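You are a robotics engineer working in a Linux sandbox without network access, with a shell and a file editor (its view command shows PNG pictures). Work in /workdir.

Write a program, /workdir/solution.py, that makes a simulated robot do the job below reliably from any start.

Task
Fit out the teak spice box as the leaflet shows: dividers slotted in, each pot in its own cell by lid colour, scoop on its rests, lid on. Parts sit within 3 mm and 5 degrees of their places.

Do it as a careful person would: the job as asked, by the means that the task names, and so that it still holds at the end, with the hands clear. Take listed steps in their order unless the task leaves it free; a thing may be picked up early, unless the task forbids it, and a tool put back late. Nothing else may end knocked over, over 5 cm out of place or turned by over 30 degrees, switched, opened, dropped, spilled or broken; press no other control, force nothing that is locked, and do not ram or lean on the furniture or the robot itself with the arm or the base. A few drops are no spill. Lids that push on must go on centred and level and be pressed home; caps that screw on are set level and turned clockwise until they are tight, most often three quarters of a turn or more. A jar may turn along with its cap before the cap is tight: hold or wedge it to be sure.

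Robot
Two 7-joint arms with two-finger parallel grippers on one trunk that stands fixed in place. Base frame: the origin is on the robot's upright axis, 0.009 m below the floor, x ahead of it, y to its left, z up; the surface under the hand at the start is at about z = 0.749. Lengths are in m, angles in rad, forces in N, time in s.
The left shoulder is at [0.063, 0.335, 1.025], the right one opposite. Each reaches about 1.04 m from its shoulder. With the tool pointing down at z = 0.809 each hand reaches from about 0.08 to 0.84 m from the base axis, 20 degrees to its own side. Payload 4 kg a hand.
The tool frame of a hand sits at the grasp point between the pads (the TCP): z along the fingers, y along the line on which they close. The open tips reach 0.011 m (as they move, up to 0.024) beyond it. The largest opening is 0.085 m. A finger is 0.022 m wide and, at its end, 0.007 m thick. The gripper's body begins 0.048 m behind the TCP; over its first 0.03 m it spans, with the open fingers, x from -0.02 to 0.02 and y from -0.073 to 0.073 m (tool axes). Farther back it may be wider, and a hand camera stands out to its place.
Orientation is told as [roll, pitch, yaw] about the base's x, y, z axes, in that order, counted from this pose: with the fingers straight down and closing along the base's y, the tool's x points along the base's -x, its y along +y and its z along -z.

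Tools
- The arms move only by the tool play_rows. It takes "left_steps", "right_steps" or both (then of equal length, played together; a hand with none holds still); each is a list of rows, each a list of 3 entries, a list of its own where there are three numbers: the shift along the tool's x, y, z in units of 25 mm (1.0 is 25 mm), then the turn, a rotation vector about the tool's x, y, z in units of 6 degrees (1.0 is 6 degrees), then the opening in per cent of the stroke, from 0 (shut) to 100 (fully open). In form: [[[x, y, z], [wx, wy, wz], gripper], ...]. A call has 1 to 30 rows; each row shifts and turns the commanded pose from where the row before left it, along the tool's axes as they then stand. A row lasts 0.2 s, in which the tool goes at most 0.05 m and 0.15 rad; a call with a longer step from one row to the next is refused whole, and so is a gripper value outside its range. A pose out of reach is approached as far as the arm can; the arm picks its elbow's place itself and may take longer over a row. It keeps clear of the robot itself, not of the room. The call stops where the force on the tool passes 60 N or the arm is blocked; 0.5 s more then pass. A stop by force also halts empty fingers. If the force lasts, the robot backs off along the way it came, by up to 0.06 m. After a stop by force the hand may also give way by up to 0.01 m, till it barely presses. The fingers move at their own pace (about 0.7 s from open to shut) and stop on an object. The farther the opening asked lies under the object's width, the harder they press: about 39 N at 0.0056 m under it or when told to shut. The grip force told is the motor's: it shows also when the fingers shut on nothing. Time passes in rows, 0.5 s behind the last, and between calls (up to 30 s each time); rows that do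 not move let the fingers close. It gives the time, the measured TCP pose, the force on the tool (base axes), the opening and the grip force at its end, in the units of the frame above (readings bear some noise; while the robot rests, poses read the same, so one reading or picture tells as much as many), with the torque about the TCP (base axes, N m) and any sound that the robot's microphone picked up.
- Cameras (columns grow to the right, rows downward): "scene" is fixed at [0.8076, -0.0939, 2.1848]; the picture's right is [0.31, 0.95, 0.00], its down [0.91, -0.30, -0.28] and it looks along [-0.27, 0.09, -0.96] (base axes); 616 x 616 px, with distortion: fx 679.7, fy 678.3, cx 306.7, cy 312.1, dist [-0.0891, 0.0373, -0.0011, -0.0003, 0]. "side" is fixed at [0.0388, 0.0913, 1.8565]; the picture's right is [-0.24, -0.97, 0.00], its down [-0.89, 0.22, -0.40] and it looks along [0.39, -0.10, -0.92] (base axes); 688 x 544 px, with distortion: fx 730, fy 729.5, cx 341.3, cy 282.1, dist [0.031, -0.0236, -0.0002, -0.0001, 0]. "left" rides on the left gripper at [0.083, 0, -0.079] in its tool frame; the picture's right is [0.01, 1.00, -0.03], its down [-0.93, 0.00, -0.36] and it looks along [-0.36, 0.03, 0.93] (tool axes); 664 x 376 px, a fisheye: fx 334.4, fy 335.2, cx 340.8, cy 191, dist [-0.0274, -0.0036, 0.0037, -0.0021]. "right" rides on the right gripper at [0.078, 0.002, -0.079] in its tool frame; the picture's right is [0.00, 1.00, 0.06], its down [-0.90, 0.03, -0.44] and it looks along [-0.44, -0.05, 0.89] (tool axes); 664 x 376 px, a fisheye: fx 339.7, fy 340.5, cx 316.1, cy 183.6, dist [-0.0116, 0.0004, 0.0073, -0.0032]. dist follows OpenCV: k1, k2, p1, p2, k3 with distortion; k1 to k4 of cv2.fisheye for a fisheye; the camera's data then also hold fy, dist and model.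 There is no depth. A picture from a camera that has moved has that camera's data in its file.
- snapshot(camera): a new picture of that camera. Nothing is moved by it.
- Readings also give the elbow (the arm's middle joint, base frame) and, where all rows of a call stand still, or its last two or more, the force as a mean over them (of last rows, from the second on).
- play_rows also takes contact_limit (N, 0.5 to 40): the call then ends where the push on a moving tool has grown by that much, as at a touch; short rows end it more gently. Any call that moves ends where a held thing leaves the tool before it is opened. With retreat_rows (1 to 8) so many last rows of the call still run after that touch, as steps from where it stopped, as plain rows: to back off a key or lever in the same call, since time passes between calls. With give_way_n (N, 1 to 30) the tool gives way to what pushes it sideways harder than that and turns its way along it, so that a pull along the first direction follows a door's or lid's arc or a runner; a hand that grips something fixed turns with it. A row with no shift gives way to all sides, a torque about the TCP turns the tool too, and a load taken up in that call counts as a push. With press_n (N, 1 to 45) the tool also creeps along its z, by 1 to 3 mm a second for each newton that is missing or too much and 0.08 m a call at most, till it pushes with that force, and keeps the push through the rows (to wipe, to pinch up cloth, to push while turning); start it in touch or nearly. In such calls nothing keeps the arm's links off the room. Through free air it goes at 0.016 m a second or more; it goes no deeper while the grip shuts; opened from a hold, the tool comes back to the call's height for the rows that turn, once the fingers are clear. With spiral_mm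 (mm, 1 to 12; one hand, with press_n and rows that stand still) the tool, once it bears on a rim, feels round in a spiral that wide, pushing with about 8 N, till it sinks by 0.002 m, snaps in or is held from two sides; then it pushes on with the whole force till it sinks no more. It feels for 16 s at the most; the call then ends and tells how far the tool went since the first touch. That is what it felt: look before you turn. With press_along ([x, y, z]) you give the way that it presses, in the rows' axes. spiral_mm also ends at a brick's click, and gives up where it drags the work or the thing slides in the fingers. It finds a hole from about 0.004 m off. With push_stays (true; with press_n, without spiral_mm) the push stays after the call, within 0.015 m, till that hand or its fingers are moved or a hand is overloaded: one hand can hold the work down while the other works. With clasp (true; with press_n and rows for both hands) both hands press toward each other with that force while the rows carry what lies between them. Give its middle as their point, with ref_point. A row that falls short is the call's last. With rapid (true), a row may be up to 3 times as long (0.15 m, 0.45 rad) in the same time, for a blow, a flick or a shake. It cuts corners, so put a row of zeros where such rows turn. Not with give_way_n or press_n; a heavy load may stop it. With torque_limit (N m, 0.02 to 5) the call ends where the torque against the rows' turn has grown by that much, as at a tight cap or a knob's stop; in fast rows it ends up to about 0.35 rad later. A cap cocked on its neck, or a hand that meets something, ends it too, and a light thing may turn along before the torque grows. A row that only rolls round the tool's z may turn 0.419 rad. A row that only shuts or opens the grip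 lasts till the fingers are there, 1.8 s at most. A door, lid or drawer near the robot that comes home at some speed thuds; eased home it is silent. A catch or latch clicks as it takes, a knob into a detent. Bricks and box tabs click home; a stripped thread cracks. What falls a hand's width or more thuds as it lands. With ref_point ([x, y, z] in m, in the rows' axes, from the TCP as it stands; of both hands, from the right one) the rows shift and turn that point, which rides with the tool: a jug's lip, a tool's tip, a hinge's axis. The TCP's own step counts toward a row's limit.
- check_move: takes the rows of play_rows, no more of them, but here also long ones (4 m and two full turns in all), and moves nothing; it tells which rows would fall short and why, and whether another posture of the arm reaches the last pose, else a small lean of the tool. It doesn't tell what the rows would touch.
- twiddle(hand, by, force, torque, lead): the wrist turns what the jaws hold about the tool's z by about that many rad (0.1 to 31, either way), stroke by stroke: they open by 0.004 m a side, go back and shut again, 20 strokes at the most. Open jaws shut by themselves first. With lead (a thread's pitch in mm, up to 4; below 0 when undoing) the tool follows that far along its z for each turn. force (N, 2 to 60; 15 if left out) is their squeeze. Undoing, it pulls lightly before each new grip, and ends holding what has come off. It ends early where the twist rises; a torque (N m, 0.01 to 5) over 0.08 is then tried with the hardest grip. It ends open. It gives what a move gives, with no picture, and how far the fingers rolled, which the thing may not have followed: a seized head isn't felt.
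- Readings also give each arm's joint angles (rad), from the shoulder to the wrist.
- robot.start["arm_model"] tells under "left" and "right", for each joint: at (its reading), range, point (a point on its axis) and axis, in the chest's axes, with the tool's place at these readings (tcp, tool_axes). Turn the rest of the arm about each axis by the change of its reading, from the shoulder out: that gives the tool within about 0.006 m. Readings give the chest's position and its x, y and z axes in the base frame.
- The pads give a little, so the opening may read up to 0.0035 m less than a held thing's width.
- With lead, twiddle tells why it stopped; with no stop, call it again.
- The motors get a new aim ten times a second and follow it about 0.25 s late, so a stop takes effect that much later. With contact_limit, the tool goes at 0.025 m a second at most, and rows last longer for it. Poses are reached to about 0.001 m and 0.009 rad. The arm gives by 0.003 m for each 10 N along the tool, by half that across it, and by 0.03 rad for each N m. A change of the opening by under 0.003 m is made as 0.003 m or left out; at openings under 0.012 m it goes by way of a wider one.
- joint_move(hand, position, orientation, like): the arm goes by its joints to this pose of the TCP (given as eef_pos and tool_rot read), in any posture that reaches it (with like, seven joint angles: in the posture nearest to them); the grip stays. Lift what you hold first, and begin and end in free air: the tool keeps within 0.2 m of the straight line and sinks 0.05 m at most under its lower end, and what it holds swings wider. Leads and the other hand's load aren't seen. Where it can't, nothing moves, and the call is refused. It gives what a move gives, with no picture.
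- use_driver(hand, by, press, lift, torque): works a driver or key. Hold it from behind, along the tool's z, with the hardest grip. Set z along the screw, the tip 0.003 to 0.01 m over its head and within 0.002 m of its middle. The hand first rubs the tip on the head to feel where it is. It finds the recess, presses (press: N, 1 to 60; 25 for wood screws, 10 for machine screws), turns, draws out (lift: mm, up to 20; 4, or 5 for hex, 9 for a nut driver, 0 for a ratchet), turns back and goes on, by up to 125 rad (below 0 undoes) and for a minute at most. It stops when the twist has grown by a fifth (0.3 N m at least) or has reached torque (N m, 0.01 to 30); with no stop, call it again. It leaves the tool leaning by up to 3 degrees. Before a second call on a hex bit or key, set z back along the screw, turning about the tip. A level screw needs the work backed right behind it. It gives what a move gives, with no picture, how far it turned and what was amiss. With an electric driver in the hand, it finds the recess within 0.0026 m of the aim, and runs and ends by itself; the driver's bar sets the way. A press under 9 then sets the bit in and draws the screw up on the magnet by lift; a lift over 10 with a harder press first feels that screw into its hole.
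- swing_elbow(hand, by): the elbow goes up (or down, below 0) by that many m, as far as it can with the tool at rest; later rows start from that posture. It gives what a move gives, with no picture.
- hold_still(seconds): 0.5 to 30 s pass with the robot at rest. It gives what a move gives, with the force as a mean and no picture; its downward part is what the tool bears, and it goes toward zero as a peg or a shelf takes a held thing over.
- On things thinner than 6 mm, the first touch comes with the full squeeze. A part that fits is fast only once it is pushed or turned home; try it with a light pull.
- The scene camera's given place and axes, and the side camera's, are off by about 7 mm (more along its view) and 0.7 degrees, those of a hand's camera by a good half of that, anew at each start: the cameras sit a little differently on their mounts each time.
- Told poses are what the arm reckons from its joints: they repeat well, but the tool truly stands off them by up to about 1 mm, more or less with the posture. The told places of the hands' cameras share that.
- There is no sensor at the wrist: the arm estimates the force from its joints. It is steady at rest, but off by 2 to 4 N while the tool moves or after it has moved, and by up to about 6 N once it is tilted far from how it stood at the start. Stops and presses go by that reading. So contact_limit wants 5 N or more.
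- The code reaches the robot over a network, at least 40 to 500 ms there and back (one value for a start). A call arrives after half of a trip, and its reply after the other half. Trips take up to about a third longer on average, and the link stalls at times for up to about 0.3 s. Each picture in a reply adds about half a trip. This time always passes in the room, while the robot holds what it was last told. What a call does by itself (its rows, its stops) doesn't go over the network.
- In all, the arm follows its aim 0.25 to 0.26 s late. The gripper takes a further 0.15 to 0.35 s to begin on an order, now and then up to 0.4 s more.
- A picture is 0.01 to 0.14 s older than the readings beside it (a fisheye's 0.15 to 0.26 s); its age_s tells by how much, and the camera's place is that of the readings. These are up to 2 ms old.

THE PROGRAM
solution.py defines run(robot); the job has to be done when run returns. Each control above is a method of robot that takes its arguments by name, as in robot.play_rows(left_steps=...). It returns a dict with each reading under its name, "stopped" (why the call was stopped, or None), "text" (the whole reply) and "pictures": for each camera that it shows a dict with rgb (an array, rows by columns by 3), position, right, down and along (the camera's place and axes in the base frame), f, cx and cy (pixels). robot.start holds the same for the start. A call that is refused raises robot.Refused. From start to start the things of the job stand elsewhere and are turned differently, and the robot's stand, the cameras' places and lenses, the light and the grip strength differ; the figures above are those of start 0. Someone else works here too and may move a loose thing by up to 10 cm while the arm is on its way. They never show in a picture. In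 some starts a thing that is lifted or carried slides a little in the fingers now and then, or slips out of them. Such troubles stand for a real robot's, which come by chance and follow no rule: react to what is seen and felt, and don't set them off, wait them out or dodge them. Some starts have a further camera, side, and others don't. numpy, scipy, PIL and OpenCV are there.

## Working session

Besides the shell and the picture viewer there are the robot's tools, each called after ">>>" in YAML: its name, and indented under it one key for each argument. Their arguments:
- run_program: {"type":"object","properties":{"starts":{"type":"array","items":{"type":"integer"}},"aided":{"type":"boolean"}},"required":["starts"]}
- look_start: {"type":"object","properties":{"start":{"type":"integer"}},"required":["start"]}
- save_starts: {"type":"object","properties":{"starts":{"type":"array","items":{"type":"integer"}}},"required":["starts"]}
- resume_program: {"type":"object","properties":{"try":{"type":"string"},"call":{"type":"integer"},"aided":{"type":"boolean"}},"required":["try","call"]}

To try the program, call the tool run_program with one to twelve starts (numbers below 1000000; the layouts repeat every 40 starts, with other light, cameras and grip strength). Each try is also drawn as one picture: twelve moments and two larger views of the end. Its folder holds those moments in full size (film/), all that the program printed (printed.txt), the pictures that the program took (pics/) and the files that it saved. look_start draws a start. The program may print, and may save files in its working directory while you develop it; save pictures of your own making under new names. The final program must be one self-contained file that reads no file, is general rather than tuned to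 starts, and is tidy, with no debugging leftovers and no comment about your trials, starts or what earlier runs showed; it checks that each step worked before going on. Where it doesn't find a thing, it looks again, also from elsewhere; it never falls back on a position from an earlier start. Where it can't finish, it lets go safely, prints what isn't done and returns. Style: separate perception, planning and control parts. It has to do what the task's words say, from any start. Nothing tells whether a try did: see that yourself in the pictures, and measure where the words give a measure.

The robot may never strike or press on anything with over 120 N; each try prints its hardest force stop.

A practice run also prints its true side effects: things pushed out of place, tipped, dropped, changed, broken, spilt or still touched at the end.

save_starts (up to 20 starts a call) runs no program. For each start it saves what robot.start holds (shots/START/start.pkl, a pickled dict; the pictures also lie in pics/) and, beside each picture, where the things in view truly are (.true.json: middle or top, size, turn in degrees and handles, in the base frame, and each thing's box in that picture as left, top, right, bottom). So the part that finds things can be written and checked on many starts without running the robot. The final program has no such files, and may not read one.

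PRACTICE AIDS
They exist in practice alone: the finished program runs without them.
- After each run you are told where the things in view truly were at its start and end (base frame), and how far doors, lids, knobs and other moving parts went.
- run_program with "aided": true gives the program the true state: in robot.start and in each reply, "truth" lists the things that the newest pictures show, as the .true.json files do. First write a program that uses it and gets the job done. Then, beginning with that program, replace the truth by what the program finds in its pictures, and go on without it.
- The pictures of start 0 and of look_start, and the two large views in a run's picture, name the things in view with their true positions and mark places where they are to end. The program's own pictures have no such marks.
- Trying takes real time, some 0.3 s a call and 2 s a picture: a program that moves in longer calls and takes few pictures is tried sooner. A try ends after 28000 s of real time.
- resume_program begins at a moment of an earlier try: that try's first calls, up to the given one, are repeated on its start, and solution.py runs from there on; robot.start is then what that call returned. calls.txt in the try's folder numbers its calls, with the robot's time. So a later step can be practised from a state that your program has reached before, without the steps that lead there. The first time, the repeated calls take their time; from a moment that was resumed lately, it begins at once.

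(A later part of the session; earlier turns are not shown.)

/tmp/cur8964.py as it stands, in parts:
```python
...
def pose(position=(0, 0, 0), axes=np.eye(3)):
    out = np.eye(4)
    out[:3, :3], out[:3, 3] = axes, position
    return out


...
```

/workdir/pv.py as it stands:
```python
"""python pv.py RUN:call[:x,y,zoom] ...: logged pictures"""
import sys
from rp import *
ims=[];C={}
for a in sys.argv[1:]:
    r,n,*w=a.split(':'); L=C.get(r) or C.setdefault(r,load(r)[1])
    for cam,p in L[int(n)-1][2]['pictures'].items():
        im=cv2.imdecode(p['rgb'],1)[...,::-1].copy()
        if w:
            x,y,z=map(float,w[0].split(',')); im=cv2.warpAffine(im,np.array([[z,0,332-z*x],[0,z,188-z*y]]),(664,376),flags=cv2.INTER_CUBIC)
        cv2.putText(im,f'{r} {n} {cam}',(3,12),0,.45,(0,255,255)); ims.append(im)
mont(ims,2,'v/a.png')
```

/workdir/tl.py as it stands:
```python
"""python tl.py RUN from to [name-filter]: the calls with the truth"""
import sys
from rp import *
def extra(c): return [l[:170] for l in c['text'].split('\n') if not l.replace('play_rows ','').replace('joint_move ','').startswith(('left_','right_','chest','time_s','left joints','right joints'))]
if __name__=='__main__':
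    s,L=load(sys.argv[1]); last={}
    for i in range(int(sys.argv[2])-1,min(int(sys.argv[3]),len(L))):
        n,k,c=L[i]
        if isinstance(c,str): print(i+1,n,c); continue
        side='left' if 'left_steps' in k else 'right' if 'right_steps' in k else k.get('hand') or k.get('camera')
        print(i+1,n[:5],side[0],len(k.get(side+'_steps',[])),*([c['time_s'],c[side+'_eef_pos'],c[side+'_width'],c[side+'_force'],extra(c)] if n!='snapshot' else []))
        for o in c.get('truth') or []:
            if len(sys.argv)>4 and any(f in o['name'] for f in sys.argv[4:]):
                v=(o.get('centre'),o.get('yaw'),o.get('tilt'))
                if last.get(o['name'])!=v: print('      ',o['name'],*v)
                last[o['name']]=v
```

>>> run_program:
  starts: [149,164,165,168,169,172,175,177,180,183,184,185]

```text
start 149: the program ran to its end; ended at 1567 s after 652 calls; force stops 0; side effects: none; picture: runs/025_start149/film.png
truly, at the start (base frame, m): teak spice box middle [0.717, -0.034, 0.752], turned -82.0 degrees; short divider middle [0.466, -0.342, 0.753], turned 91.0 degrees; short divider middle [0.494, -0.343, 0.753], turned 86.0 degrees; short divider middle [0.532, -0.34, 0.753], turned 91.0 degrees; long divider middle [0.511, 0.296, 0.753], turned 84.0 degrees; long divider middle [0.539, 0.304, 0.753], turned -92.0 degrees; turmeric pot middle [0.708, 0.18, 0.767], turned 132.0 degrees; pepper pot middle [0.794, 0.401, 0.767], turned 25.0 degrees; chilli pot middle [0.639, 0.35, 0.767], turned -120.0 degrees; salt pot middle [0.634, 0.408, 0.767], turned -157.0 degrees; cardamom pot middle [0.784, 0.189, 0.767], turned 91.0 degrees; urad dal pot middle [0.643, 0.284, 0.767], turned 20.0 degrees; cloves pot middle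 [0.702, 0.397, 0.767], turned 157.0 degrees; toor dal pot middle [0.637, 0.217, 0.767], turned -81.0 degrees; cumin pot middle [0.724, 0.335, 0.767], turned -66.0 degrees; hing pot middle [0.781, 0.349, 0.767], turned 16.0 degrees
truly, at the end (base frame, m): teak spice box middle [0.717, -0.034, 0.752], turned -82.0 degrees; short divider middle [0.731, -0.031, 0.755], turned 8.0 degrees; short divider middle [0.739, -0.086, 0.755], turned 8.0 degrees; short divider middle [0.723, 0.023, 0.755], turned 8.0 degrees; long divider middle [0.758, -0.028, 0.755], turned -82.0 degrees; long divider middle [0.704, -0.035, 0.755], turned 98.0 degrees; turmeric pot middle [0.774, 0.058, 0.769], turned 125.0 degrees; pepper pot middle [0.782, 0.005, 0.769], turned -29.0 degrees; chilli pot middle [0.789, -0.05, 0.769], turned -157.0 degrees; salt pot middle [0.796, -0.106, 0.769], turned 120.0 degrees; cardamom pot middle [0.718, 0.05, 0.769], turned 84.0 degrees; urad dal pot middle [0.728, -0.004, 0.769], turned 12.0 degrees; cloves pot middle [0.735, -0.058, 0.769], turned 118.0 degrees; toor dal pot middle [0.743, -0.114, 0.769], turned -103.0 degrees; cumin pot middle [0.666, 0.043, 0.769], turned -83.0 degrees; hing pot middle [0.673, -0.013, 0.769], turned -21.0 degrees
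[352] grey pot: it is not between the fingers
[427] pink pot: the fingers met something on their way down
[652] the spice box is fitted out
[652] real 1607 cpu 150 elbow (0.3492, 448)

start 164: the program ran to its end; ended at 1145 s after 499 calls; force stops 0; side effects: none; picture: runs/025_start164/film.png
truly, at the start (base frame, m): teak spice box middle [0.659, -0.007, 0.752], turned -82.0 degrees; short divider middle [0.502, -0.328, 0.753], turned 95.0 degrees; short divider middle [0.547, -0.321, 0.753], turned 95.0 degrees; short divider middle [0.573, -0.322, 0.753], turned 95.0 degrees; long divider middle [0.483, 0.305, 0.753], turned 91.0 degrees; long divider middle [0.522, 0.319, 0.753], turned 82.0 degrees; turmeric pot middle [0.705, 0.291, 0.769], turned -146.0 degrees; pepper pot middle [0.613, 0.351, 0.769], turned 53.0 degrees; chilli pot middle [0.695, 0.352, 0.769], turned -43.0 degrees; salt pot middle [0.624, 0.197, 0.769], turned -54.0 degrees; cardamom pot middle [0.78, 0.343, 0.769], turned 156.0 degrees; urad dal pot middle [0.622, 0.275, 0.769], turned -7.0 degrees; cloves pot middle [0.687, 0.428, 0.769], turned 77.0 degrees; toor dal pot middle [0.777, 0.278, 0.769], turned -89.0 degrees; cumin pot middle [0.696, 0.198, 0.769], turned 49.0 degrees; hing pot middle [0.79, 0.202, 0.769], turned -26.0 degrees
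truly, at the end (base frame, m): teak spice box middle [0.659, -0.007, 0.752], turned -82.0 degrees; short divider middle [0.682, -0.064, 0.755], turned -172.0 degrees; short divider middle [0.674, -0.006, 0.755], turned 8.0 degrees; short divider middle [0.666, 0.053, 0.755], turned 8.0 degrees; long divider middle [0.704, -0.002, 0.755], turned 98.0 degrees; long divider middle [0.645, -0.01, 0.755], turned 98.0 degrees; turmeric pot middle [0.721, 0.089, 0.771], turned -153.0 degrees; pepper pot middle [0.729, 0.033, 0.771], turned 32.0 degrees; chilli pot middle [0.736, -0.027, 0.771], turned -51.0 degrees; salt pot middle [0.744, -0.086, 0.771], turned -73.0 degrees; cardamom pot middle [0.663, 0.081, 0.771], turned 130.0 degrees; urad dal pot middle [0.671, 0.022, 0.771], turned -14.0 degrees; cloves pot middle [0.68, -0.036, 0.771], turned 41.0 degrees; toor dal pot middle [0.688, -0.094, 0.771], turned -111.0 degrees; cumin pot middle [0.604, 0.074, 0.771], turned 40.0 degrees; hing pot middle [0.612, 0.016, 0.771], turned -49.0 degrees
[499] the spice box is fitted out
[499] real 1183 cpu 78 elbow (0.3749, 121)

start 165: the program ran to its end; ended at 1068 s after 519 calls; force stops 0; side effects: none; picture: runs/025_start165/film.png
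truly, at the start (base frame, m): teak spice box middle [0.648, 0.016, 0.771], turned -84.0 degrees; short divider middle [0.516, -0.322, 0.772], turned 100.0 degrees; short divider middle [0.552, -0.316, 0.772], turned 100.0 degrees; short divider middle [0.588, -0.31, 0.772], turned 100.0 degrees; long divider middle [0.436, 0.314, 0.772], turned 94.0 degrees; long divider middle [0.472, 0.316, 0.772], turned 94.0 degrees; turmeric pot middle [0.734, 0.279, 0.788], turned 152.0 degrees; pepper pot middle [0.649, 0.352, 0.788], turned 91.0 degrees; chilli pot middle [0.719, 0.46, 0.788], turned -57.0 degrees; salt pot middle [0.712, 0.376, 0.788], turned -110.0 degrees; cardamom pot middle [0.655, 0.429, 0.788], turned -44.0 degrees; urad dal pot middle [0.573, 0.297, 0.788], turned -20.0 degrees; cloves pot middle [0.667, 0.29, 0.788], turned -96.0 degrees; toor dal pot middle [0.655, 0.217, 0.788], turned 153.0 degrees; cumin pot middle [0.757, 0.21, 0.788], turned -164.0 degrees; hing pot middle [0.588, 0.461, 0.788], turned -1.0 degrees
truly, at the end (base frame, m): teak spice box middle [0.648, 0.016, 0.771], turned -84.0 degrees; short divider middle [0.671, -0.041, 0.774], turned -174.0 degrees; short divider middle [0.664, 0.018, 0.774], turned 6.0 degrees; short divider middle [0.657, 0.078, 0.774], turned 6.0 degrees; long divider middle [0.634, 0.015, 0.774], turned 96.0 degrees; long divider middle [0.694, 0.021, 0.774], turned 96.0 degrees; turmeric pot middle [0.715, 0.113, 0.79], turned 144.0 degrees; pepper pot middle [0.721, 0.055, 0.79], turned 67.0 degrees; chilli pot middle [0.727, -0.004, 0.79], turned -82.0 degrees; salt pot middle [0.734, -0.064, 0.79], turned -133.0 degrees; cardamom pot middle [0.654, 0.106, 0.79], turned -67.0 degrees;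 urad dal pot middle [0.661, 0.048, 0.79], turned -28.0 degrees; cloves pot middle [0.669, -0.012, 0.79], turned -105.0 degrees; toor dal pot middle [0.674, -0.071, 0.79], turned 130.0 degrees; cumin pot middle [0.594, 0.101, 0.79], turned -171.0 degrees; hing pot middle [0.601, 0.041, 0.79], turned -25.0 degrees
[294] white pot: it is no longer where it was
[519] the spice box is fitted out
[519] real 1142 cpu 99 elbow (0.3869, 121)

start 168: the program ran to its end; ended at 1162 s after 529 calls; force stops 0; side effects: none; picture: runs/025_start168/film.png
truly, at the start (base frame, m): teak spice box middle [0.538, -0.023, 0.756], turned -103.0 degrees; short divider middle [0.298, -0.279, 0.757], turned 77.0 degrees; short divider middle [0.33, -0.286, 0.757], turned 77.0 degrees; short divider middle [0.362, -0.293, 0.757], turned 77.0 degrees; long divider middle [0.373, 0.318, 0.757], turned 79.0 degrees; long divider middle [0.404, 0.311, 0.757], turned 79.0 degrees; turmeric pot middle [0.511, 0.262, 0.771], turned -105.0 degrees; pepper pot middle [0.615, 0.17, 0.771], turned 24.0 degrees; chilli pot middle [0.526, 0.395, 0.771], turned -51.0 degrees; salt pot middle [0.494, 0.334, 0.771], turned -32.0 degrees; cardamom pot middle [0.612, 0.379, 0.771], turned 136.0 degrees; urad dal pot middle [0.471, 0.191, 0.771], turned 33.0 degrees; cloves pot middle [0.668, 0.305, 0.771], turned -91.0 degrees; toor dal pot middle [0.581, 0.25, 0.771], turned -138.0 degrees; cumin pot middle [0.55, 0.162, 0.771], turned -97.0 degrees; hing pot middle [0.574, 0.311, 0.771], turned -163.0 degrees
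truly, at the end (base frame, m): teak spice box middle [0.537, -0.023, 0.756], turned -103.0 degrees; short divider middle [0.551, -0.025, 0.759], turned -13.0 degrees; short divider middle [0.539, -0.078, 0.759], turned -13.0 degrees; short divider middle [0.563, 0.027, 0.759], turned -13.0 degrees; long divider middle [0.525, -0.019, 0.759], turned 77.0 degrees; long divider middle [0.577, -0.031, 0.759], turned 77.0 degrees; turmeric pot middle [0.621, 0.042, 0.773], turned -133.0 degrees; pepper pot middle [0.611, -0.011, 0.773], turned 12.0 degrees; chilli pot middle [0.598, -0.063, 0.773], turned -92.0 degrees; salt pot middle [0.586, -0.118, 0.773], turned -59.0 degrees; cardamom pot middle [0.569, 0.053, 0.773], turned 109.0 degrees; urad dal pot middle [0.558, 0.001, 0.773], turned 21.0 degrees; cloves pot middle [0.545, -0.052, 0.773], turned -88.0 degrees; toor dal pot middle [0.534, -0.105, 0.773], turned -165.0 degrees; cumin pot middle [0.517, 0.065, 0.773], turned -109.0 degrees; hing pot middle [0.505, 0.013, 0.773], turned 170.0 degrees
[529] the spice box is fitted out
[529] real 1201 cpu 88 elbow (0.3611, 120)

start 169: the program ran to its end; ended at 1180 s after 507 calls; force stops 0; side effects: none; picture: runs/025_start169/film.png
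truly, at the start (base frame, m): teak spice box middle [0.602, -0.039, 0.765], turned -81.0 degrees; short divider middle [0.4, -0.356, 0.766], turned 83.0 degrees; short divider middle [0.429, -0.359, 0.766], turned 88.0 degrees; short divider middle [0.464, -0.352, 0.766], turned 88.0 degrees; long divider middle [0.406, 0.272, 0.766], turned -92.0 degrees; long divider middle [0.44, 0.271, 0.766], turned 88.0 degrees; turmeric pot middle [0.622, 0.383, 0.781], turned -45.0 degrees; pepper pot middle [0.617, 0.316, 0.781], turned 126.0 degrees; chilli pot middle [0.702, 0.239, 0.781], turned 28.0 degrees; salt pot middle [0.687, 0.171, 0.781], turned -34.0 degrees; cardamom pot middle [0.684, 0.296, 0.781], turned 91.0 degrees; urad dal pot middle [0.545, 0.381, 0.781], turned -47.0 degrees; cloves pot middle [0.696, 0.354, 0.781], turned 63.0 degrees; toor dal pot middle [0.619, 0.148, 0.781], turned -49.0 degrees; cumin pot middle [0.554, 0.239, 0.781], turned 65.0 degrees; hing pot middle [0.545, 0.314, 0.781], turned -61.0 degrees
truly, at the end (base frame, m): teak spice box middle [0.602, -0.039, 0.765], turned -81.0 degrees; short divider middle [0.626, -0.092, 0.768], turned 9.0 degrees; short divider middle [0.616, -0.036, 0.768], turned 10.0 degrees; short divider middle [0.607, 0.019, 0.768], turned 9.0 degrees; long divider middle [0.589, -0.041, 0.768], turned -81.0 degrees; long divider middle [0.644, -0.032, 0.768], turned 99.0 degrees; turmeric pot middle [0.658, 0.056, 0.783], turned -66.0 degrees; pepper pot middle [0.667, 0.0, 0.783], turned 106.0 degrees; chilli pot middle [0.676, -0.055, 0.783], turned 7.0 degrees; salt pot middle [0.685, -0.111, 0.783], turned -54.0 degrees; cardamom pot middle [0.602, 0.046, 0.783], turned 70.0 degrees; urad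 dal pot middle [0.611, -0.009, 0.783], turned -87.0 degrees; cloves pot middle [0.621, -0.064, 0.783], turned 72.0 degrees; toor dal pot middle [0.631, -0.12, 0.783], turned -54.0 degrees; cumin pot middle [0.547, 0.038, 0.783], turned 44.0 degrees; hing pot middle [0.557, -0.018, 0.783], turned -86.0 degrees
[507] the spice box is fitted out
[507] real 1204 cpu 78 elbow (0.3389, 123)

start 172: the program ran to its end; ended at 1084 s after 516 calls; force stops 0; side effects: none; picture: runs/025_start172/film.png
truly, at the start (base frame, m): teak spice box middle [0.588, -0.096, 0.752], turned -105.0 degrees; short divider middle [0.34, -0.413, 0.753], turned 89.0 degrees; short divider middle [0.375, -0.414, 0.753], turned 89.0 degrees; short divider middle [0.409, -0.414, 0.753], turned 89.0 degrees; long divider middle [0.422, 0.274, 0.753], turned 75.0 degrees; long divider middle [0.463, 0.246, 0.753], turned 73.0 degrees; turmeric pot middle [0.736, 0.305, 0.768], turned -173.0 degrees; pepper pot middle [0.552, 0.281, 0.768], turned -78.0 degrees; chilli pot middle [0.725, 0.234, 0.768], turned -95.0 degrees; salt pot middle [0.654, 0.321, 0.768], turned 163.0 degrees; cardamom pot middle [0.544, 0.138, 0.768], turned -103.0 degrees; urad dal pot middle [0.654, 0.257, 0.768], turned 97.0 degrees; cloves pot middle [0.667, 0.101, 0.768], turned -56.0 degrees; toor dal pot middle [0.566, 0.204, 0.768], turned 95.0 degrees; cumin pot middle [0.633, 0.163, 0.768], turned 3.0 degrees; hing pot middle [0.696, 0.161, 0.768], turned 163.0 degrees
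truly, at the end (base frame, m): teak spice box middle [0.588, -0.096, 0.752], turned -105.0 degrees; short divider middle [0.602, -0.1, 0.755], turned 165.0 degrees; short divider middle [0.587, -0.155, 0.755], turned 165.0 degrees; short divider middle [0.617, -0.045, 0.755], turned 165.0 degrees; long divider middle [0.575, -0.093, 0.755], turned 75.0 degrees; long divider middle [0.63, -0.108, 0.755], turned 75.0 degrees; turmeric pot middle [0.681, -0.034, 0.77], turned 157.0 degrees; pepper pot middle [0.666, -0.088, 0.77], turned -110.0 degrees; chilli pot middle [0.651, -0.142, 0.77], turned -125.0 degrees; salt pot middle [0.635, -0.199, 0.77], turned 133.0 degrees; cardamom pot middle [0.625, -0.018, 0.77], turned -103.0 degrees; urad dal pot middle [0.611, -0.075, 0.77], turned 67.0 degrees; cloves pot middle [0.596, -0.128, 0.77], turned -71.0 degrees; toor dal pot middle [0.581, -0.183, 0.77], turned 64.0 degrees; cumin pot middle [0.569, -0.003, 0.77], turned -11.0 degrees; hing pot middle [0.554, -0.058, 0.77], turned 147.0 degrees
[516] the spice box is fitted out
[516] real 1137 cpu 79 elbow (0.3198, 40)

start 175: the program ran to its end; ended at 3675 s after 1350 calls; force stops 0; side effects: none; picture: runs/025_start175/film.png
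truly, at the start (base frame, m): teak spice box middle [0.471, -0.008, 0.752], turned -92.0 degrees; short divider middle [0.268, -0.297, 0.753], turned 89.0 degrees; short divider middle [0.302, -0.298, 0.753], turned 89.0 degrees; short divider middle [0.336, -0.298, 0.753], turned 89.0 degrees; long divider middle [0.334, 0.313, 0.753], turned 83.0 degrees; long divider middle [0.371, 0.298, 0.753], turned 91.0 degrees; turmeric pot middle [0.597, 0.189, 0.768], turned 73.0 degrees; pepper pot middle [0.479, 0.27, 0.768], turned -68.0 degrees; chilli pot middle [0.621, 0.329, 0.768], turned 3.0 degrees; salt pot middle [0.477, 0.398, 0.768], turned -144.0 degrees; cardamom pot middle [0.47, 0.202, 0.768], turned 46.0 degrees; urad dal pot middle [0.579, 0.424, 0.768], turned 62.0 degrees; cloves pot middle [0.541, 0.328, 0.768], turned 97.0 degrees; toor dal pot middle [0.464, 0.328, 0.768], turned -85.0 degrees; cumin pot middle [0.625, 0.263, 0.768], turned 51.0 degrees; hing pot middle [0.636, 0.389, 0.768], turned -101.0 degrees
truly, at the end (base frame, m): teak spice box middle [0.471, -0.008, 0.752], turned -92.0 degrees; short divider middle [0.486, -0.008, 0.755], turned -2.0 degrees; short divider middle [0.484, -0.065, 0.755], turned -2.0 degrees; short divider middle [0.489, 0.048, 0.755], turned -2.0 degrees; long divider middle [0.515, -0.01, 0.755], turned -92.0 degrees; long divider middle [0.458, -0.008, 0.755], turned 88.0 degrees; turmeric pot middle [0.546, 0.075, 0.77], turned 56.0 degrees; pepper pot middle [0.544, 0.017, 0.77], turned -85.0 degrees; chilli pot middle [0.542, -0.039, 0.77], turned -15.0 degrees; salt pot middle [0.54, -0.096, 0.77], turned 169.0 degrees; cardamom pot middle [0.488, 0.074, 0.77], turned 32.0 degrees; urad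 dal pot middle [0.488, 0.02, 0.77], turned 27.0 degrees; cloves pot middle [0.486, -0.037, 0.77], turned 65.0 degrees; toor dal pot middle [0.482, -0.094, 0.77], turned -118.0 degrees; cumin pot middle [0.433, 0.079, 0.77], turned -134.0 degrees; hing pot middle [0.431, 0.022, 0.77], turned -133.0 degrees
[105] middle short divider: it does not sit in its place
[161] back long divider: it is not between the fingers
[211] front long divider: it is not between the fingers
[368] orange pot: it is not between the fingers
[484] grey pot: it is not between the fingers
[590] brown pot: it is not between the fingers
[633] brown pot: it is not between the fingers
[757] scoop: it does not go in
[830] scoop: it does not go in
[901] scoop: it does not go in
[974] scoop: it does not go in
[1044] scoop: it does not go in
[1117] scoop: it does not go in
[1188] scoop: it does not go in
[1260] scoop: it does not go in
[1333] scoop: it does not go in
[1349] the scoop could not be fitted
[1350] not done: scoop, lid
[1350] real 4174 cpu 1324 elbow (0.37, 275)

start 177: the program ran to its end; ended at 1129 s after 531 calls; force stops 0; side effects: none; picture: runs/025_start177/film.png
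truly, at the start (base frame, m): teak spice box middle [0.613, -0.061, 0.764], turned -78.0 degrees; short divider middle [0.394, -0.382, 0.765], turned 93.0 degrees; short divider middle [0.428, -0.38, 0.765], turned 93.0 degrees; short divider middle [0.462, -0.378, 0.765], turned 93.0 degrees; long divider middle [0.403, 0.258, 0.765], turned 92.0 degrees; long divider middle [0.437, 0.26, 0.765], turned 92.0 degrees; turmeric pot middle [0.625, 0.146, 0.78], turned 150.0 degrees; pepper pot middle [0.611, 0.235, 0.78], turned 133.0 degrees; chilli pot middle [0.718, 0.317, 0.78], turned 64.0 degrees; salt pot middle [0.701, 0.161, 0.78], turned -143.0 degrees; cardamom pot middle [0.532, 0.239, 0.78], turned 20.0 degrees; urad dal pot middle [0.693, 0.22, 0.78], turned 153.0 degrees; cloves pot middle [0.615, 0.376, 0.78], turned 18.0 degrees; toor dal pot middle [0.554, 0.369, 0.78], turned 112.0 degrees; cumin pot middle [0.529, 0.304, 0.78], turned -11.0 degrees; hing pot middle [0.526, 0.154, 0.78], turned 150.0 degrees
truly, at the end (base frame, m): teak spice box middle [0.613, -0.061, 0.764], turned -78.0 degrees; short divider middle [0.639, -0.114, 0.767], turned -168.0 degrees; short divider middle [0.627, -0.059, 0.767], turned -168.0 degrees; short divider middle [0.616, -0.004, 0.767], turned -168.0 degrees; long divider middle [0.6, -0.065, 0.767], turned 102.0 degrees; long divider middle [0.656, -0.054, 0.767], turned 102.0 degrees; turmeric pot middle [0.667, 0.035, 0.782], turned 134.0 degrees; pepper pot middle [0.678, -0.02, 0.782], turned 115.0 degrees; chilli pot middle [0.688, -0.075, 0.782], turned 46.0 degrees; salt pot middle [0.7, -0.131, 0.782], turned -151.0 degrees; cardamom pot middle [0.61, 0.023, 0.782], turned 1.0 degrees; urad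 dal pot middle [0.622, -0.032, 0.782], turned 135.0 degrees; cloves pot middle [0.634, -0.087, 0.782], turned 15.0 degrees; toor dal pot middle [0.644, -0.141, 0.782], turned 67.0 degrees; cumin pot middle [0.555, 0.013, 0.782], turned -29.0 degrees; hing pot middle [0.567, -0.043, 0.782], turned 147.0 degrees
[531] the spice box is fitted out
[531] real 1177 cpu 78 elbow (0.321, 40)

start 180: the program ran to its end; ended at 2528 s after 834 calls; force stops 0; side effects: spice scoop on the floor; picture: runs/025_start180/film.png
truly, at the start (base frame, m): teak spice box middle [0.6, -0.03, 0.759], turned -96.0 degrees; short divider middle [0.387, -0.309, 0.76], turned 88.0 degrees; short divider middle [0.42, -0.311, 0.76], turned 88.0 degrees; short divider middle [0.454, -0.312, 0.76], turned 88.0 degrees; long divider middle [0.427, 0.279, 0.76], turned 92.0 degrees; long divider middle [0.46, 0.28, 0.76], turned 92.0 degrees; turmeric pot middle [0.718, 0.401, 0.775], turned -19.0 degrees; pepper pot middle [0.581, 0.168, 0.775], turned 25.0 degrees; chilli pot middle [0.651, 0.245, 0.775], turned -69.0 degrees; salt pot middle [0.579, 0.244, 0.775], turned 128.0 degrees; cardamom pot middle [0.7, 0.184, 0.775], turned 25.0 degrees; urad dal pot middle [0.717, 0.314, 0.775], turned -174.0 degrees; cloves pot middle [0.641, 0.178, 0.775], turned 159.0 degrees; toor dal pot middle [0.56, 0.306, 0.775], turned 17.0 degrees; cumin pot middle [0.64, 0.302, 0.775], turned 71.0 degrees; hing pot middle [0.716, 0.245, 0.775], turned 116.0 degrees
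truly, at the end (base frame, m): teak spice box middle [0.6, -0.031, 0.759], turned -96.0 degrees; short divider middle [0.608, -0.087, 0.762], turned -6.0 degrees; short divider middle [0.614, -0.033, 0.762], turned -6.0 degrees; short divider middle [0.62, 0.022, 0.762], turned -6.0 degrees; long divider middle [0.641, -0.036, 0.762], turned 84.0 degrees; long divider middle [0.587, -0.03, 0.762], turned 84.0 degrees; turmeric pot middle [0.679, 0.043, 0.777], turned -55.0 degrees; pepper pot middle [0.673, -0.011, 0.777], turned 3.0 degrees; chilli pot middle [0.667, -0.066, 0.777], turned -75.0 degrees; salt pot middle [0.661, -0.12, 0.777], turned 107.0 degrees; cardamom pot middle [0.623, 0.05, 0.777], turned 4.0 degrees; urad dal pot middle [0.618, -0.005, 0.777], turned 165.0 degrees; cloves pot middle [0.612, -0.061, 0.777], turned 137.0 degrees; toor dal pot middle [0.606, -0.115, 0.777], turned -5.0 degrees; cumin pot middle [0.569, 0.056, 0.777], turned 50.0 degrees; hing pot middle [0.564, 0.001, 0.777], turned 93.0 degrees
[451] scoop: it is not between the fingers
[566] scoop: it was not found
[652] scoop: it was not found
[741] scoop: it was not found
[832] the scoop could not be fitted
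[834] not done: scoop, lid
[834] real 2536 cpu 654 elbow (0.3919, 695)

start 183: the program ran to its end; ended at 1208 s after 578 calls; force stops 0; side effects: none; picture: runs/025_start183/film.png
truly, at the start (base frame, m): teak spice box middle [0.585, -0.023, 0.769], turned -93.0 degrees; short divider middle [0.376, -0.343, 0.77], turned 85.0 degrees; short divider middle [0.409, -0.345, 0.77], turned 85.0 degrees; short divider middle [0.441, -0.348, 0.77], turned 85.0 degrees; long divider middle [0.4, 0.258, 0.77], turned 97.0 degrees; long divider middle [0.428, 0.247, 0.77], turned 93.0 degrees; turmeric pot middle [0.619, 0.236, 0.784], turned 179.0 degrees; pepper pot middle [0.606, 0.176, 0.784], turned 25.0 degrees; chilli pot middle [0.679, 0.254, 0.784], turned 18.0 degrees; salt pot middle [0.539, 0.238, 0.784], turned -2.0 degrees; cardamom pot middle [0.541, 0.179, 0.784], turned -72.0 degrees; urad dal pot middle [0.519, 0.3, 0.784], turned 13.0 degrees; cloves pot middle [0.674, 0.19, 0.784], turned -18.0 degrees; toor dal pot middle [0.673, 0.389, 0.784], turned -97.0 degrees; cumin pot middle [0.594, 0.304, 0.784], turned -55.0 degrees; hing pot middle [0.525, 0.376, 0.784], turned -150.0 degrees
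truly, at the end (base frame, m): teak spice box middle [0.585, -0.023, 0.769], turned -93.0 degrees; short divider middle [0.596, -0.078, 0.772], turned -3.0 degrees; short divider middle [0.599, -0.024, 0.772], turned -3.0 degrees; short divider middle [0.601, 0.03, 0.772], turned -3.0 degrees; long divider middle [0.626, -0.026, 0.772], turned 87.0 degrees; long divider middle [0.572, -0.023, 0.772], turned 87.0 degrees; turmeric pot middle [0.657, 0.054, 0.786], turned 160.0 degrees; pepper pot middle [0.654, 0.0, 0.786], turned 6.0 degrees; chilli pot middle [0.652, -0.054, 0.786], turned 0.0 degrees; salt pot middle [0.648, -0.108, 0.786], turned -20.0 degrees; cardamom pot middle [0.603, 0.056, 0.786], turned -90.0 degrees; urad dal pot middle [0.6, 0.002, 0.786], turned -5.0 degrees; cloves pot middle [0.597, -0.052, 0.786], turned -35.0 degrees; toor dal pot middle [0.595, -0.105, 0.786], turned -131.0 degrees; cumin pot middle [0.55, 0.06, 0.786], turned -74.0 degrees; hing pot middle [0.547, 0.006, 0.786], turned 177.0 degrees
[578] the spice box is fitted out
[578] real 1306 cpu 84 elbow (0.3491, 127)

start 184: the program ran to its end; ended at 1077 s after 513 calls; force stops 0; side effects: none; picture: runs/025_start184/film.png
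truly, at the start (base frame, m): teak spice box middle [0.641, 0.098, 0.753], turned -88.0 degrees; short divider middle [0.485, -0.247, 0.754], turned 92.0 degrees; short divider middle [0.513, -0.247, 0.754], turned 99.0 degrees; short divider middle [0.536, -0.245, 0.754], turned 99.0 degrees; long divider middle [0.419, 0.384, 0.754], turned 96.0 degrees; long divider middle [0.451, 0.399, 0.754], turned 96.0 degrees; turmeric pot middle [0.72, 0.3, 0.769], turned -89.0 degrees; pepper pot middle [0.634, 0.502, 0.769], turned 147.0 degrees; chilli pot middle [0.702, 0.404, 0.769], turned 80.0 degrees; salt pot middle [0.639, 0.361, 0.769], turned -68.0 degrees; cardamom pot middle [0.547, 0.375, 0.769], turned 43.0 degrees; urad dal pot middle [0.652, 0.296, 0.769], turned -22.0 degrees; cloves pot middle [0.544, 0.44, 0.769], turned -120.0 degrees; toor dal pot middle [0.573, 0.299, 0.769], turned -19.0 degrees; cumin pot middle [0.691, 0.523, 0.769], turned 63.0 degrees; hing pot middle [0.696, 0.465, 0.769], turned 129.0 degrees
truly, at the end (base frame, m): teak spice box middle [0.641, 0.098, 0.753], turned -88.0 degrees; short divider middle [0.657, 0.043, 0.756], turned 2.0 degrees; short divider middle [0.655, 0.098, 0.756], turned 2.0 degrees; short divider middle [0.653, 0.153, 0.756], turned 2.0 degrees; long divider middle [0.683, 0.099, 0.756], turned 92.0 degrees; long divider middle [0.628, 0.097, 0.756], turned 92.0 degrees; turmeric pot middle [0.708, 0.183, 0.771], turned -101.0 degrees; pepper pot middle [0.709, 0.127, 0.771], turned 120.0 degrees; chilli pot middle [0.713, 0.072, 0.771], turned 51.0 degrees; salt pot middle [0.715, 0.016, 0.771], turned -96.0 degrees; cardamom pot middle [0.653, 0.181, 0.771], turned 15.0 degrees; urad dal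 pot middle [0.655, 0.126, 0.771], turned -35.0 degrees; cloves pot middle [0.657, 0.071, 0.771], turned -179.0 degrees; toor dal pot middle [0.659, 0.015, 0.771], turned -31.0 degrees; cumin pot middle [0.597, 0.18, 0.771], turned 36.0 degrees; hing pot middle [0.599, 0.124, 0.771], turned 132.0 degrees
[513] the spice box is fitted out
[513] real 1137 cpu 86 elbow (0.3881, 130)

start 185: the program ran to its end; ended at 1223 s after 536 calls; force stops 0; side effects: none; picture: runs/025_start185/film.png
truly, at the start (base frame, m): teak spice box middle [0.697, 0.042, 0.76], turned -86.0 degrees; short divider middle [0.56, -0.33, 0.761], turned 99.0 degrees; short divider middle [0.597, -0.324, 0.761], turned 100.0 degrees; short divider middle [0.635, -0.318, 0.761], turned 100.0 degrees; long divider middle [0.475, 0.339, 0.761], turned -83.0 degrees; long divider middle [0.513, 0.344, 0.761], turned 97.0 degrees; turmeric pot middle [0.615, 0.491, 0.778], turned -104.0 degrees; pepper pot middle [0.715, 0.398, 0.778], turned -103.0 degrees; chilli pot middle [0.804, 0.249, 0.778], turned 161.0 degrees; salt pot middle [0.631, 0.391, 0.778], turned -94.0 degrees; cardamom pot middle [0.689, 0.485, 0.778], turned -92.0 degrees; urad dal pot middle [0.779, 0.489, 0.778], turned 139.0 degrees; cloves pot middle [0.705, 0.323, 0.778], turned -101.0 degrees; toor dal pot middle [0.784, 0.416, 0.778], turned 35.0 degrees; cumin pot middle [0.647, 0.261, 0.778], turned -24.0 degrees; hing pot middle [0.617, 0.324, 0.778], turned 177.0 degrees
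truly, at the end (base frame, m): teak spice box middle [0.697, 0.042, 0.76], turned -86.0 degrees; short divider middle [0.713, 0.043, 0.763], turned 4.0 degrees; short divider middle [0.718, -0.02, 0.763], turned 4.0 degrees; short divider middle [0.709, 0.105, 0.763], turned 4.0 degrees; long divider middle [0.744, 0.045, 0.763], turned 94.0 degrees; long divider middle [0.682, 0.04, 0.763], turned 94.0 degrees; turmeric pot middle [0.77, 0.141, 0.78], turned -130.0 degrees; pepper pot middle [0.774, 0.079, 0.78], turned -127.0 degrees; chilli pot middle [0.777, 0.016, 0.78], turned 149.0 degrees; salt pot middle [0.783, -0.047, 0.78], turned -121.0 degrees; cardamom pot middle [0.707, 0.137, 0.78], turned -105.0 degrees; urad dal pot middle [0.71, 0.074, 0.78], turned 113.0 degrees; cloves pot middle [0.717, 0.012, 0.78], turned -112.0 degrees; toor dal pot middle [0.72, -0.051, 0.78], turned 9.0 degrees; cumin pot middle [0.644, 0.134, 0.78], turned -36.0 degrees; hing pot middle [0.649, 0.069, 0.78], turned 167.0 degrees
[536] the spice box is fitted out
[536] real 1255 cpu 78 elbow (0.3961, 146)
```

```bash
cd /workdir && cat > nv.sh <<'E'
#!/bin/bash
# nv.sh RUN from to [exclude-regex]
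grep -vE "${4:-   fit|track [a-z]* True|colours}" runs/${1/\//_start}/notes.txt | awk -F'[][ ]' -v a=$2 -v b=$3 '$2>=a && $2<=b' | sed 's/the commanded pose.*\[(/[(/; s/np.float64//; s/the force on the tool changed by as much as was asked/contact/; s/   */ /g' | cut -c1-190
E
chmod +x nv.sh; ./nv.sh 025/175 690 757 "fit box|track [a-z]+ True|colours" | awk '/fit scoop/{n++; if (n%3!=1) next} {print}' | head -50; echo; ./nv.sh 025/180 436 470; python tl.py 025/180 441 451 | cut -c1-120
```

```text
[692 1919s] track True box sup 0.69 0.71/114 0.65/104 moved [-0.35 0.13 0.16 0.01 -0.01 0.05]
[692 1919s] lose scoop 
[692 1919s] inspect [0.41 0.3 0.75] scoop
[698 1936s] track True box sup 0.60 0.48/22 0.64/38 0.45/12 moved [-0.35 -0.02 -0.12 -0. 0. -0.09]
[698 1936s] add scoop 0.68 ((0.69), 174, 0.0) [412.5 301.8 753.5] lean 55.5 x [ 0.56 -0.06 -0.82] z [ 0.82 -0.1 0.57] None
[701 1975s] track True scoop sup 0.62 0.62/57 moved [ 0.18 -0.15 -0.22 0.23 0.52 0.01]
[701 1975s] take cost 9.47: left cost 0.73 gap 6.0 yaw -277 tilt 32 hold [-8.29 -4.57 18.63] -> left cost 7.74 gap 2.5 yaw -272 tilt 24 hold [-8.29 -4.57 18.63] 
[705 2014s] width 11.6 of 11.9 err [ 0.52 -0.7 0.69 0. 0.07 0.09] force [-2.2, 1.5, 1.8]
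[710 2022s] fit scoop sup 0.63 0.66/45 0.57/53 moved [-0.47 0.52 1.01 -0.33 4.19 -0.17]
[713 2024s] fit scoop sup 0.66 0.69/45 0.60/54 moved [ 0.11 0.02 -0.42 0.12 0.18 0.06]
[718 2028s] fit scoop sup 0.68 0.66/45 0.66/54 moved [-0.57 -0.18 0.83 -0.07 0.44 -0.32]
[721 2030s] fit scoop sup 0.66 0.67/45 0.62/54 moved [-0.44 0.08 0.29 -0.07 -0. -0. ]
[727 2035s] fit scoop sup 0.65 0.69/45 0.58/54 moved [ 0.17 -0.09 0.09 0.16 -0.05 0.07]
[733 2040s] fit scoop sup 0.67 0.69/45 0.61/54 moved [ 0.25 -0.24 -0.07 -0.09 0.33 -0.11]
[739 2046s] fit scoop sup 0.65 0.69/45 0.59/54 moved [ 0.08 0.39 -0.8 -0.19 -0.44 -0.02]
[744 2050s] fit scoop sup 0.67 0.68/45 0.63/54 moved [ 0.2 0.31 -0.47 -0.12 -0.13 -0.3 ]
[747 2052s] fit scoop sup 0.66 0.68/45 0.61/54 moved [-0.16 0.16 -0.11 -0.32 -0.26 -0.12]
[750 2055s] inserted [ 0.14 -1.97 9.56 0.03 -0.33 -0.13] force [0.5, -0.1, 1.4] width 11.6
[754 2067s] STOP stopped in row 18 (left hand): contact; [('left', [-0.4, 1.9, 1.6])]
[757 2072s] PRINT scoop: it does not go in
[757 2072s] lose scoop 
[757 2072s] survey [0.41 0.3 0.75] cpu 621

[436 919s] add scoop 0.73 ((0.76), 175, 0.2) [481.7 215. 756.3] lean 56.7 x [0.54 0.13 0.83] z [-0.83 -0.11 0.55] None
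[438 955s] take cost 9.19: left cost 0.42 gap 6.0 yaw -262 tilt 16 hold [20.47 -7.65 6.65] -> right cost 1.35 gap 6.0 yaw -276 tilt 0 hold [ 0. 47.94 20.51] MEETING [0.46 0. 0.89]
[442 993s] width 11.2 of 11.5 err [-0.79 -0.77 2.78 -0.17 0.06 0.04] force [-1.4, -1.9, 5.8]
[448 1011s] STOP stopped in row 10 (left hand): the held thing left the tool; [('left', [0.8, 0.1, -1.0])]
[449 1013s] TEXT heard: thud
[451 1017s] PRINT scoop: it is not between the fingers
[451 1017s] lose scoop 
[451 1017s] survey [0.46 0.02 0.91] cpu 130
[461 1043s] lead scoop 0.45 ((0.64), 175, 0.9) [649.4 25. 782.1] lean 14.6 x [-0.12 -0.96 -0.24] z [-0.11 -0.23 0.97]
[461 1043s] inspect [0.65 0.03 0.78] scoop
[467 1069s] inspect [0.46 0.02 0.91] scoop
441 play_ l 13 991.3 [0.4881, 0.2092, 0.7777] 0.0238 [1.2, -1.1, 1.8] []
442 play_ l 2 993.0 [0.4875, 0.2081, 0.7795] 0.0112 [-1.4, -1.9, 5.8] []
443 play_ l 8 995.4 [0.4881, 0.2092, 0.7891] 0.0112 [1.1, -1.9, -2.2] []
444 play_ l 7 997.5 [0.4879, 0.209, 0.8506] 0.0112 [1.7, -1.6, -2.1] []
445 play_ l 21 1002.4 [0.4616, 0.0767, 0.9886] 0.0112 [0.1, -0.4, -2.7] []
446 play_ r 19 1007.0 [0.4119, -0.0746, 0.9781] 0.085 [-1.8, -0.3, 3.0] []
447 play_ r 2 1008.9 [0.4123, -0.0747, 0.9785] 0.0277 [-1.5, -1.5, 2.7] []
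448 play_ l 14 1011.4 [0.4648, 0.0385, 0.9352] 0.0036 [0.8, 0.1, -1.0] ['stopped in row 10 (left hand): the held thing l
449 play_ l 2 1013.1 [0.4649, 0.0384, 0.9354] 0.0238 [0.9, 0.2, -1.5] ['heard: thud']
450 play_ l 7 1015.2 [0.4644, 0.056, 0.9595] 0.0238 [0.4, -1.1, -2.6] []
451 play_ l 4 1016.7 [0.4641, 0.0557, 0.9999] 0.0238 [0.1, -1.3, -2.0] []
```

```bash
cd /workdir && grep -E "add scoop|track  (True|False|None) scoop" runs/025_start175/notes.txt | head -9 | cut -c1-170; echo; grep -E "add scoop|track  (True|False|None) scoop" runs/025_start180/notes.txt | head -4 | cut -c1-170; ./nv.sh 025/180 400 438 | tail -12; for d in runs/02[45]_*; do echo -n "${d##*start}:$(grep -m1 'add scoop' $d/notes.txt | sed 's/.*lean \([0-9.]*\).*/\1/')/$(awk '/===== scoop/{f=1} f' $d/notes.txt | grep -m1 'add scoop' | sed 's/.*lean \([0-9.]*\).*/\1/') "; done; python pv.py 025/175:701 025/175:718 025/175:717:330,170,2.5 025/180:438 025/180:436 025/180:432
```

```text
[47 121s] add scoop 0.76 (np.float64(0.74), 239, 0.0) [411.4 303.9 753.4] lean 5.0 x [ 0.99 -0.12  0.09] z [-0.09 -0.    1.  ]  None
[170 425s] track  True scoop sup 0.68 0.65/61 0.71/62 0.65/62 0.64/59 moved [ 0.02  0.23 -0.04 -0.45 -0.29  0.12]
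[176 461s] track  True scoop sup 0.64 0.61/59 0.61/60 0.64/60 moved [ 0.08  0.   -0.04 -0.07  0.02  0.09]
[220 646s] track  True scoop sup 0.75 0.75/61 0.70/62 0.75/61 0.71/60 moved [ 0.46 -0.03  0.01 -0.74 -5.69  0.44]
[226 685s] track  True scoop sup 0.66 0.62/61 0.66/61 0.63/61 moved [-0.07 -0.17  0.46  0.1  -0.93  0.01]
[378 1045s] track  True scoop sup 0.74 0.73/60 0.72/62 0.70/59 0.70/61 moved [ 0.06  0.14 -0.57  0.03  3.44  0.09]
[603 1588s] track  True scoop sup 0.77 0.73/61 0.72/60 0.73/57 0.78/63 moved [-0.14 -0.08  0.19 -0.88 -6.93  0.38]
[643 1749s] track  True scoop sup 0.68 0.64/60 0.69/60 0.61/60 0.67/32 moved [  0.45  -1.65   0.54  -1.71 -15.62  -1.04]
[649 1781s] track  True scoop sup 0.58 0.51/62 0.61/57 0.58/60 moved [  0.14  -0.41  -0.42  -1.73 -15.16  -0.22]

[47 129s] add scoop 0.71 (np.float64(0.73), 227, 0.1) [482.3 215.1 754.6] lean 55.7 x [0.55 0.13 0.83] z [-0.82 -0.11  0.56]  None
[436 919s] add scoop 0.73 (np.float64(0.76), 175, 0.2) [481.7 215.  756.3] lean 56.7 x [0.54 0.13 0.83] z [-0.83 -0.11  0.55]  None
[438 955s] track  True scoop sup 0.65 0.65/52 moved [ 0.03 -0.41 -0.67  0.15 -0.48 -0.02]
[400 842s] RESULT pink pot [ 0.34 0.32 0.03 -0.08 0.15 -0. ]
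[400 842s] ===== brown pot
[403 849s] take cost 0.08: left cost 0.08 gap 12.0 yaw -195 tilt 4 hold [ 0. 0. 64.9] -> left cost 0.00 gap 4.0 yaw -216 tilt 0 hold [ 0. 0. 64.9] 
[407 858s] width 36.0 of 36.0 err [-0.48 0.42 1.38 -0.18 0.2 0.07] force [-0.4, -1.3, -1.5]
[419 879s] inserted [ 0.32 -0.1 0.32 0.11 0.11 0. ] force [-2.1, -1.7, 2.0] width 36.0
[424 884s] RESULT brown pot [ 0.7 0.12 -0.37 -0.07 0.11 -0. ]
[424 884s] ===== scoop
[430 901s] lose scoop 
[430 901s] inspect [0.48 0.22 0.75] scoop
[436 919s] add scoop 0.73 ((0.76), 175, 0.2) [481.7 215. 756.3] lean 56.7 x [0.54 0.13 0.83] z [-0.83 -0.11 0.55] None
[438 955s] take cost 9.19: left cost 0.42 gap 6.0 yaw -262 tilt 16 hold [20.47 -7.65 6.65] -> right cost 1.35 gap 6.0 yaw -276 tilt 0 hold [ 0. 47.94 20.51] MEETING [0.46 0. 0.89]
120:3.2/ 121:3.0/6.1 122:3.2/ 123:3.3/6.1 130:3.4/11.0 131:4.1/6.8 136:4.2/9.4 138:3.3/7.2 139:4.1/6.4 142:4.4/4.4 146:1.9/5.3 149:6.1/7.6 149:10.6/6.9 164:4.7/6.2 165:3.8/5.5 168:6.4/11.4 169:5.3/8.7 172:4.4/6.7 175:5.0/55.5 177:4.6/5.0 180:55.7/56.7 183:5.6/6.6 184:2.7/6.8 185:4.0/5.8 
```

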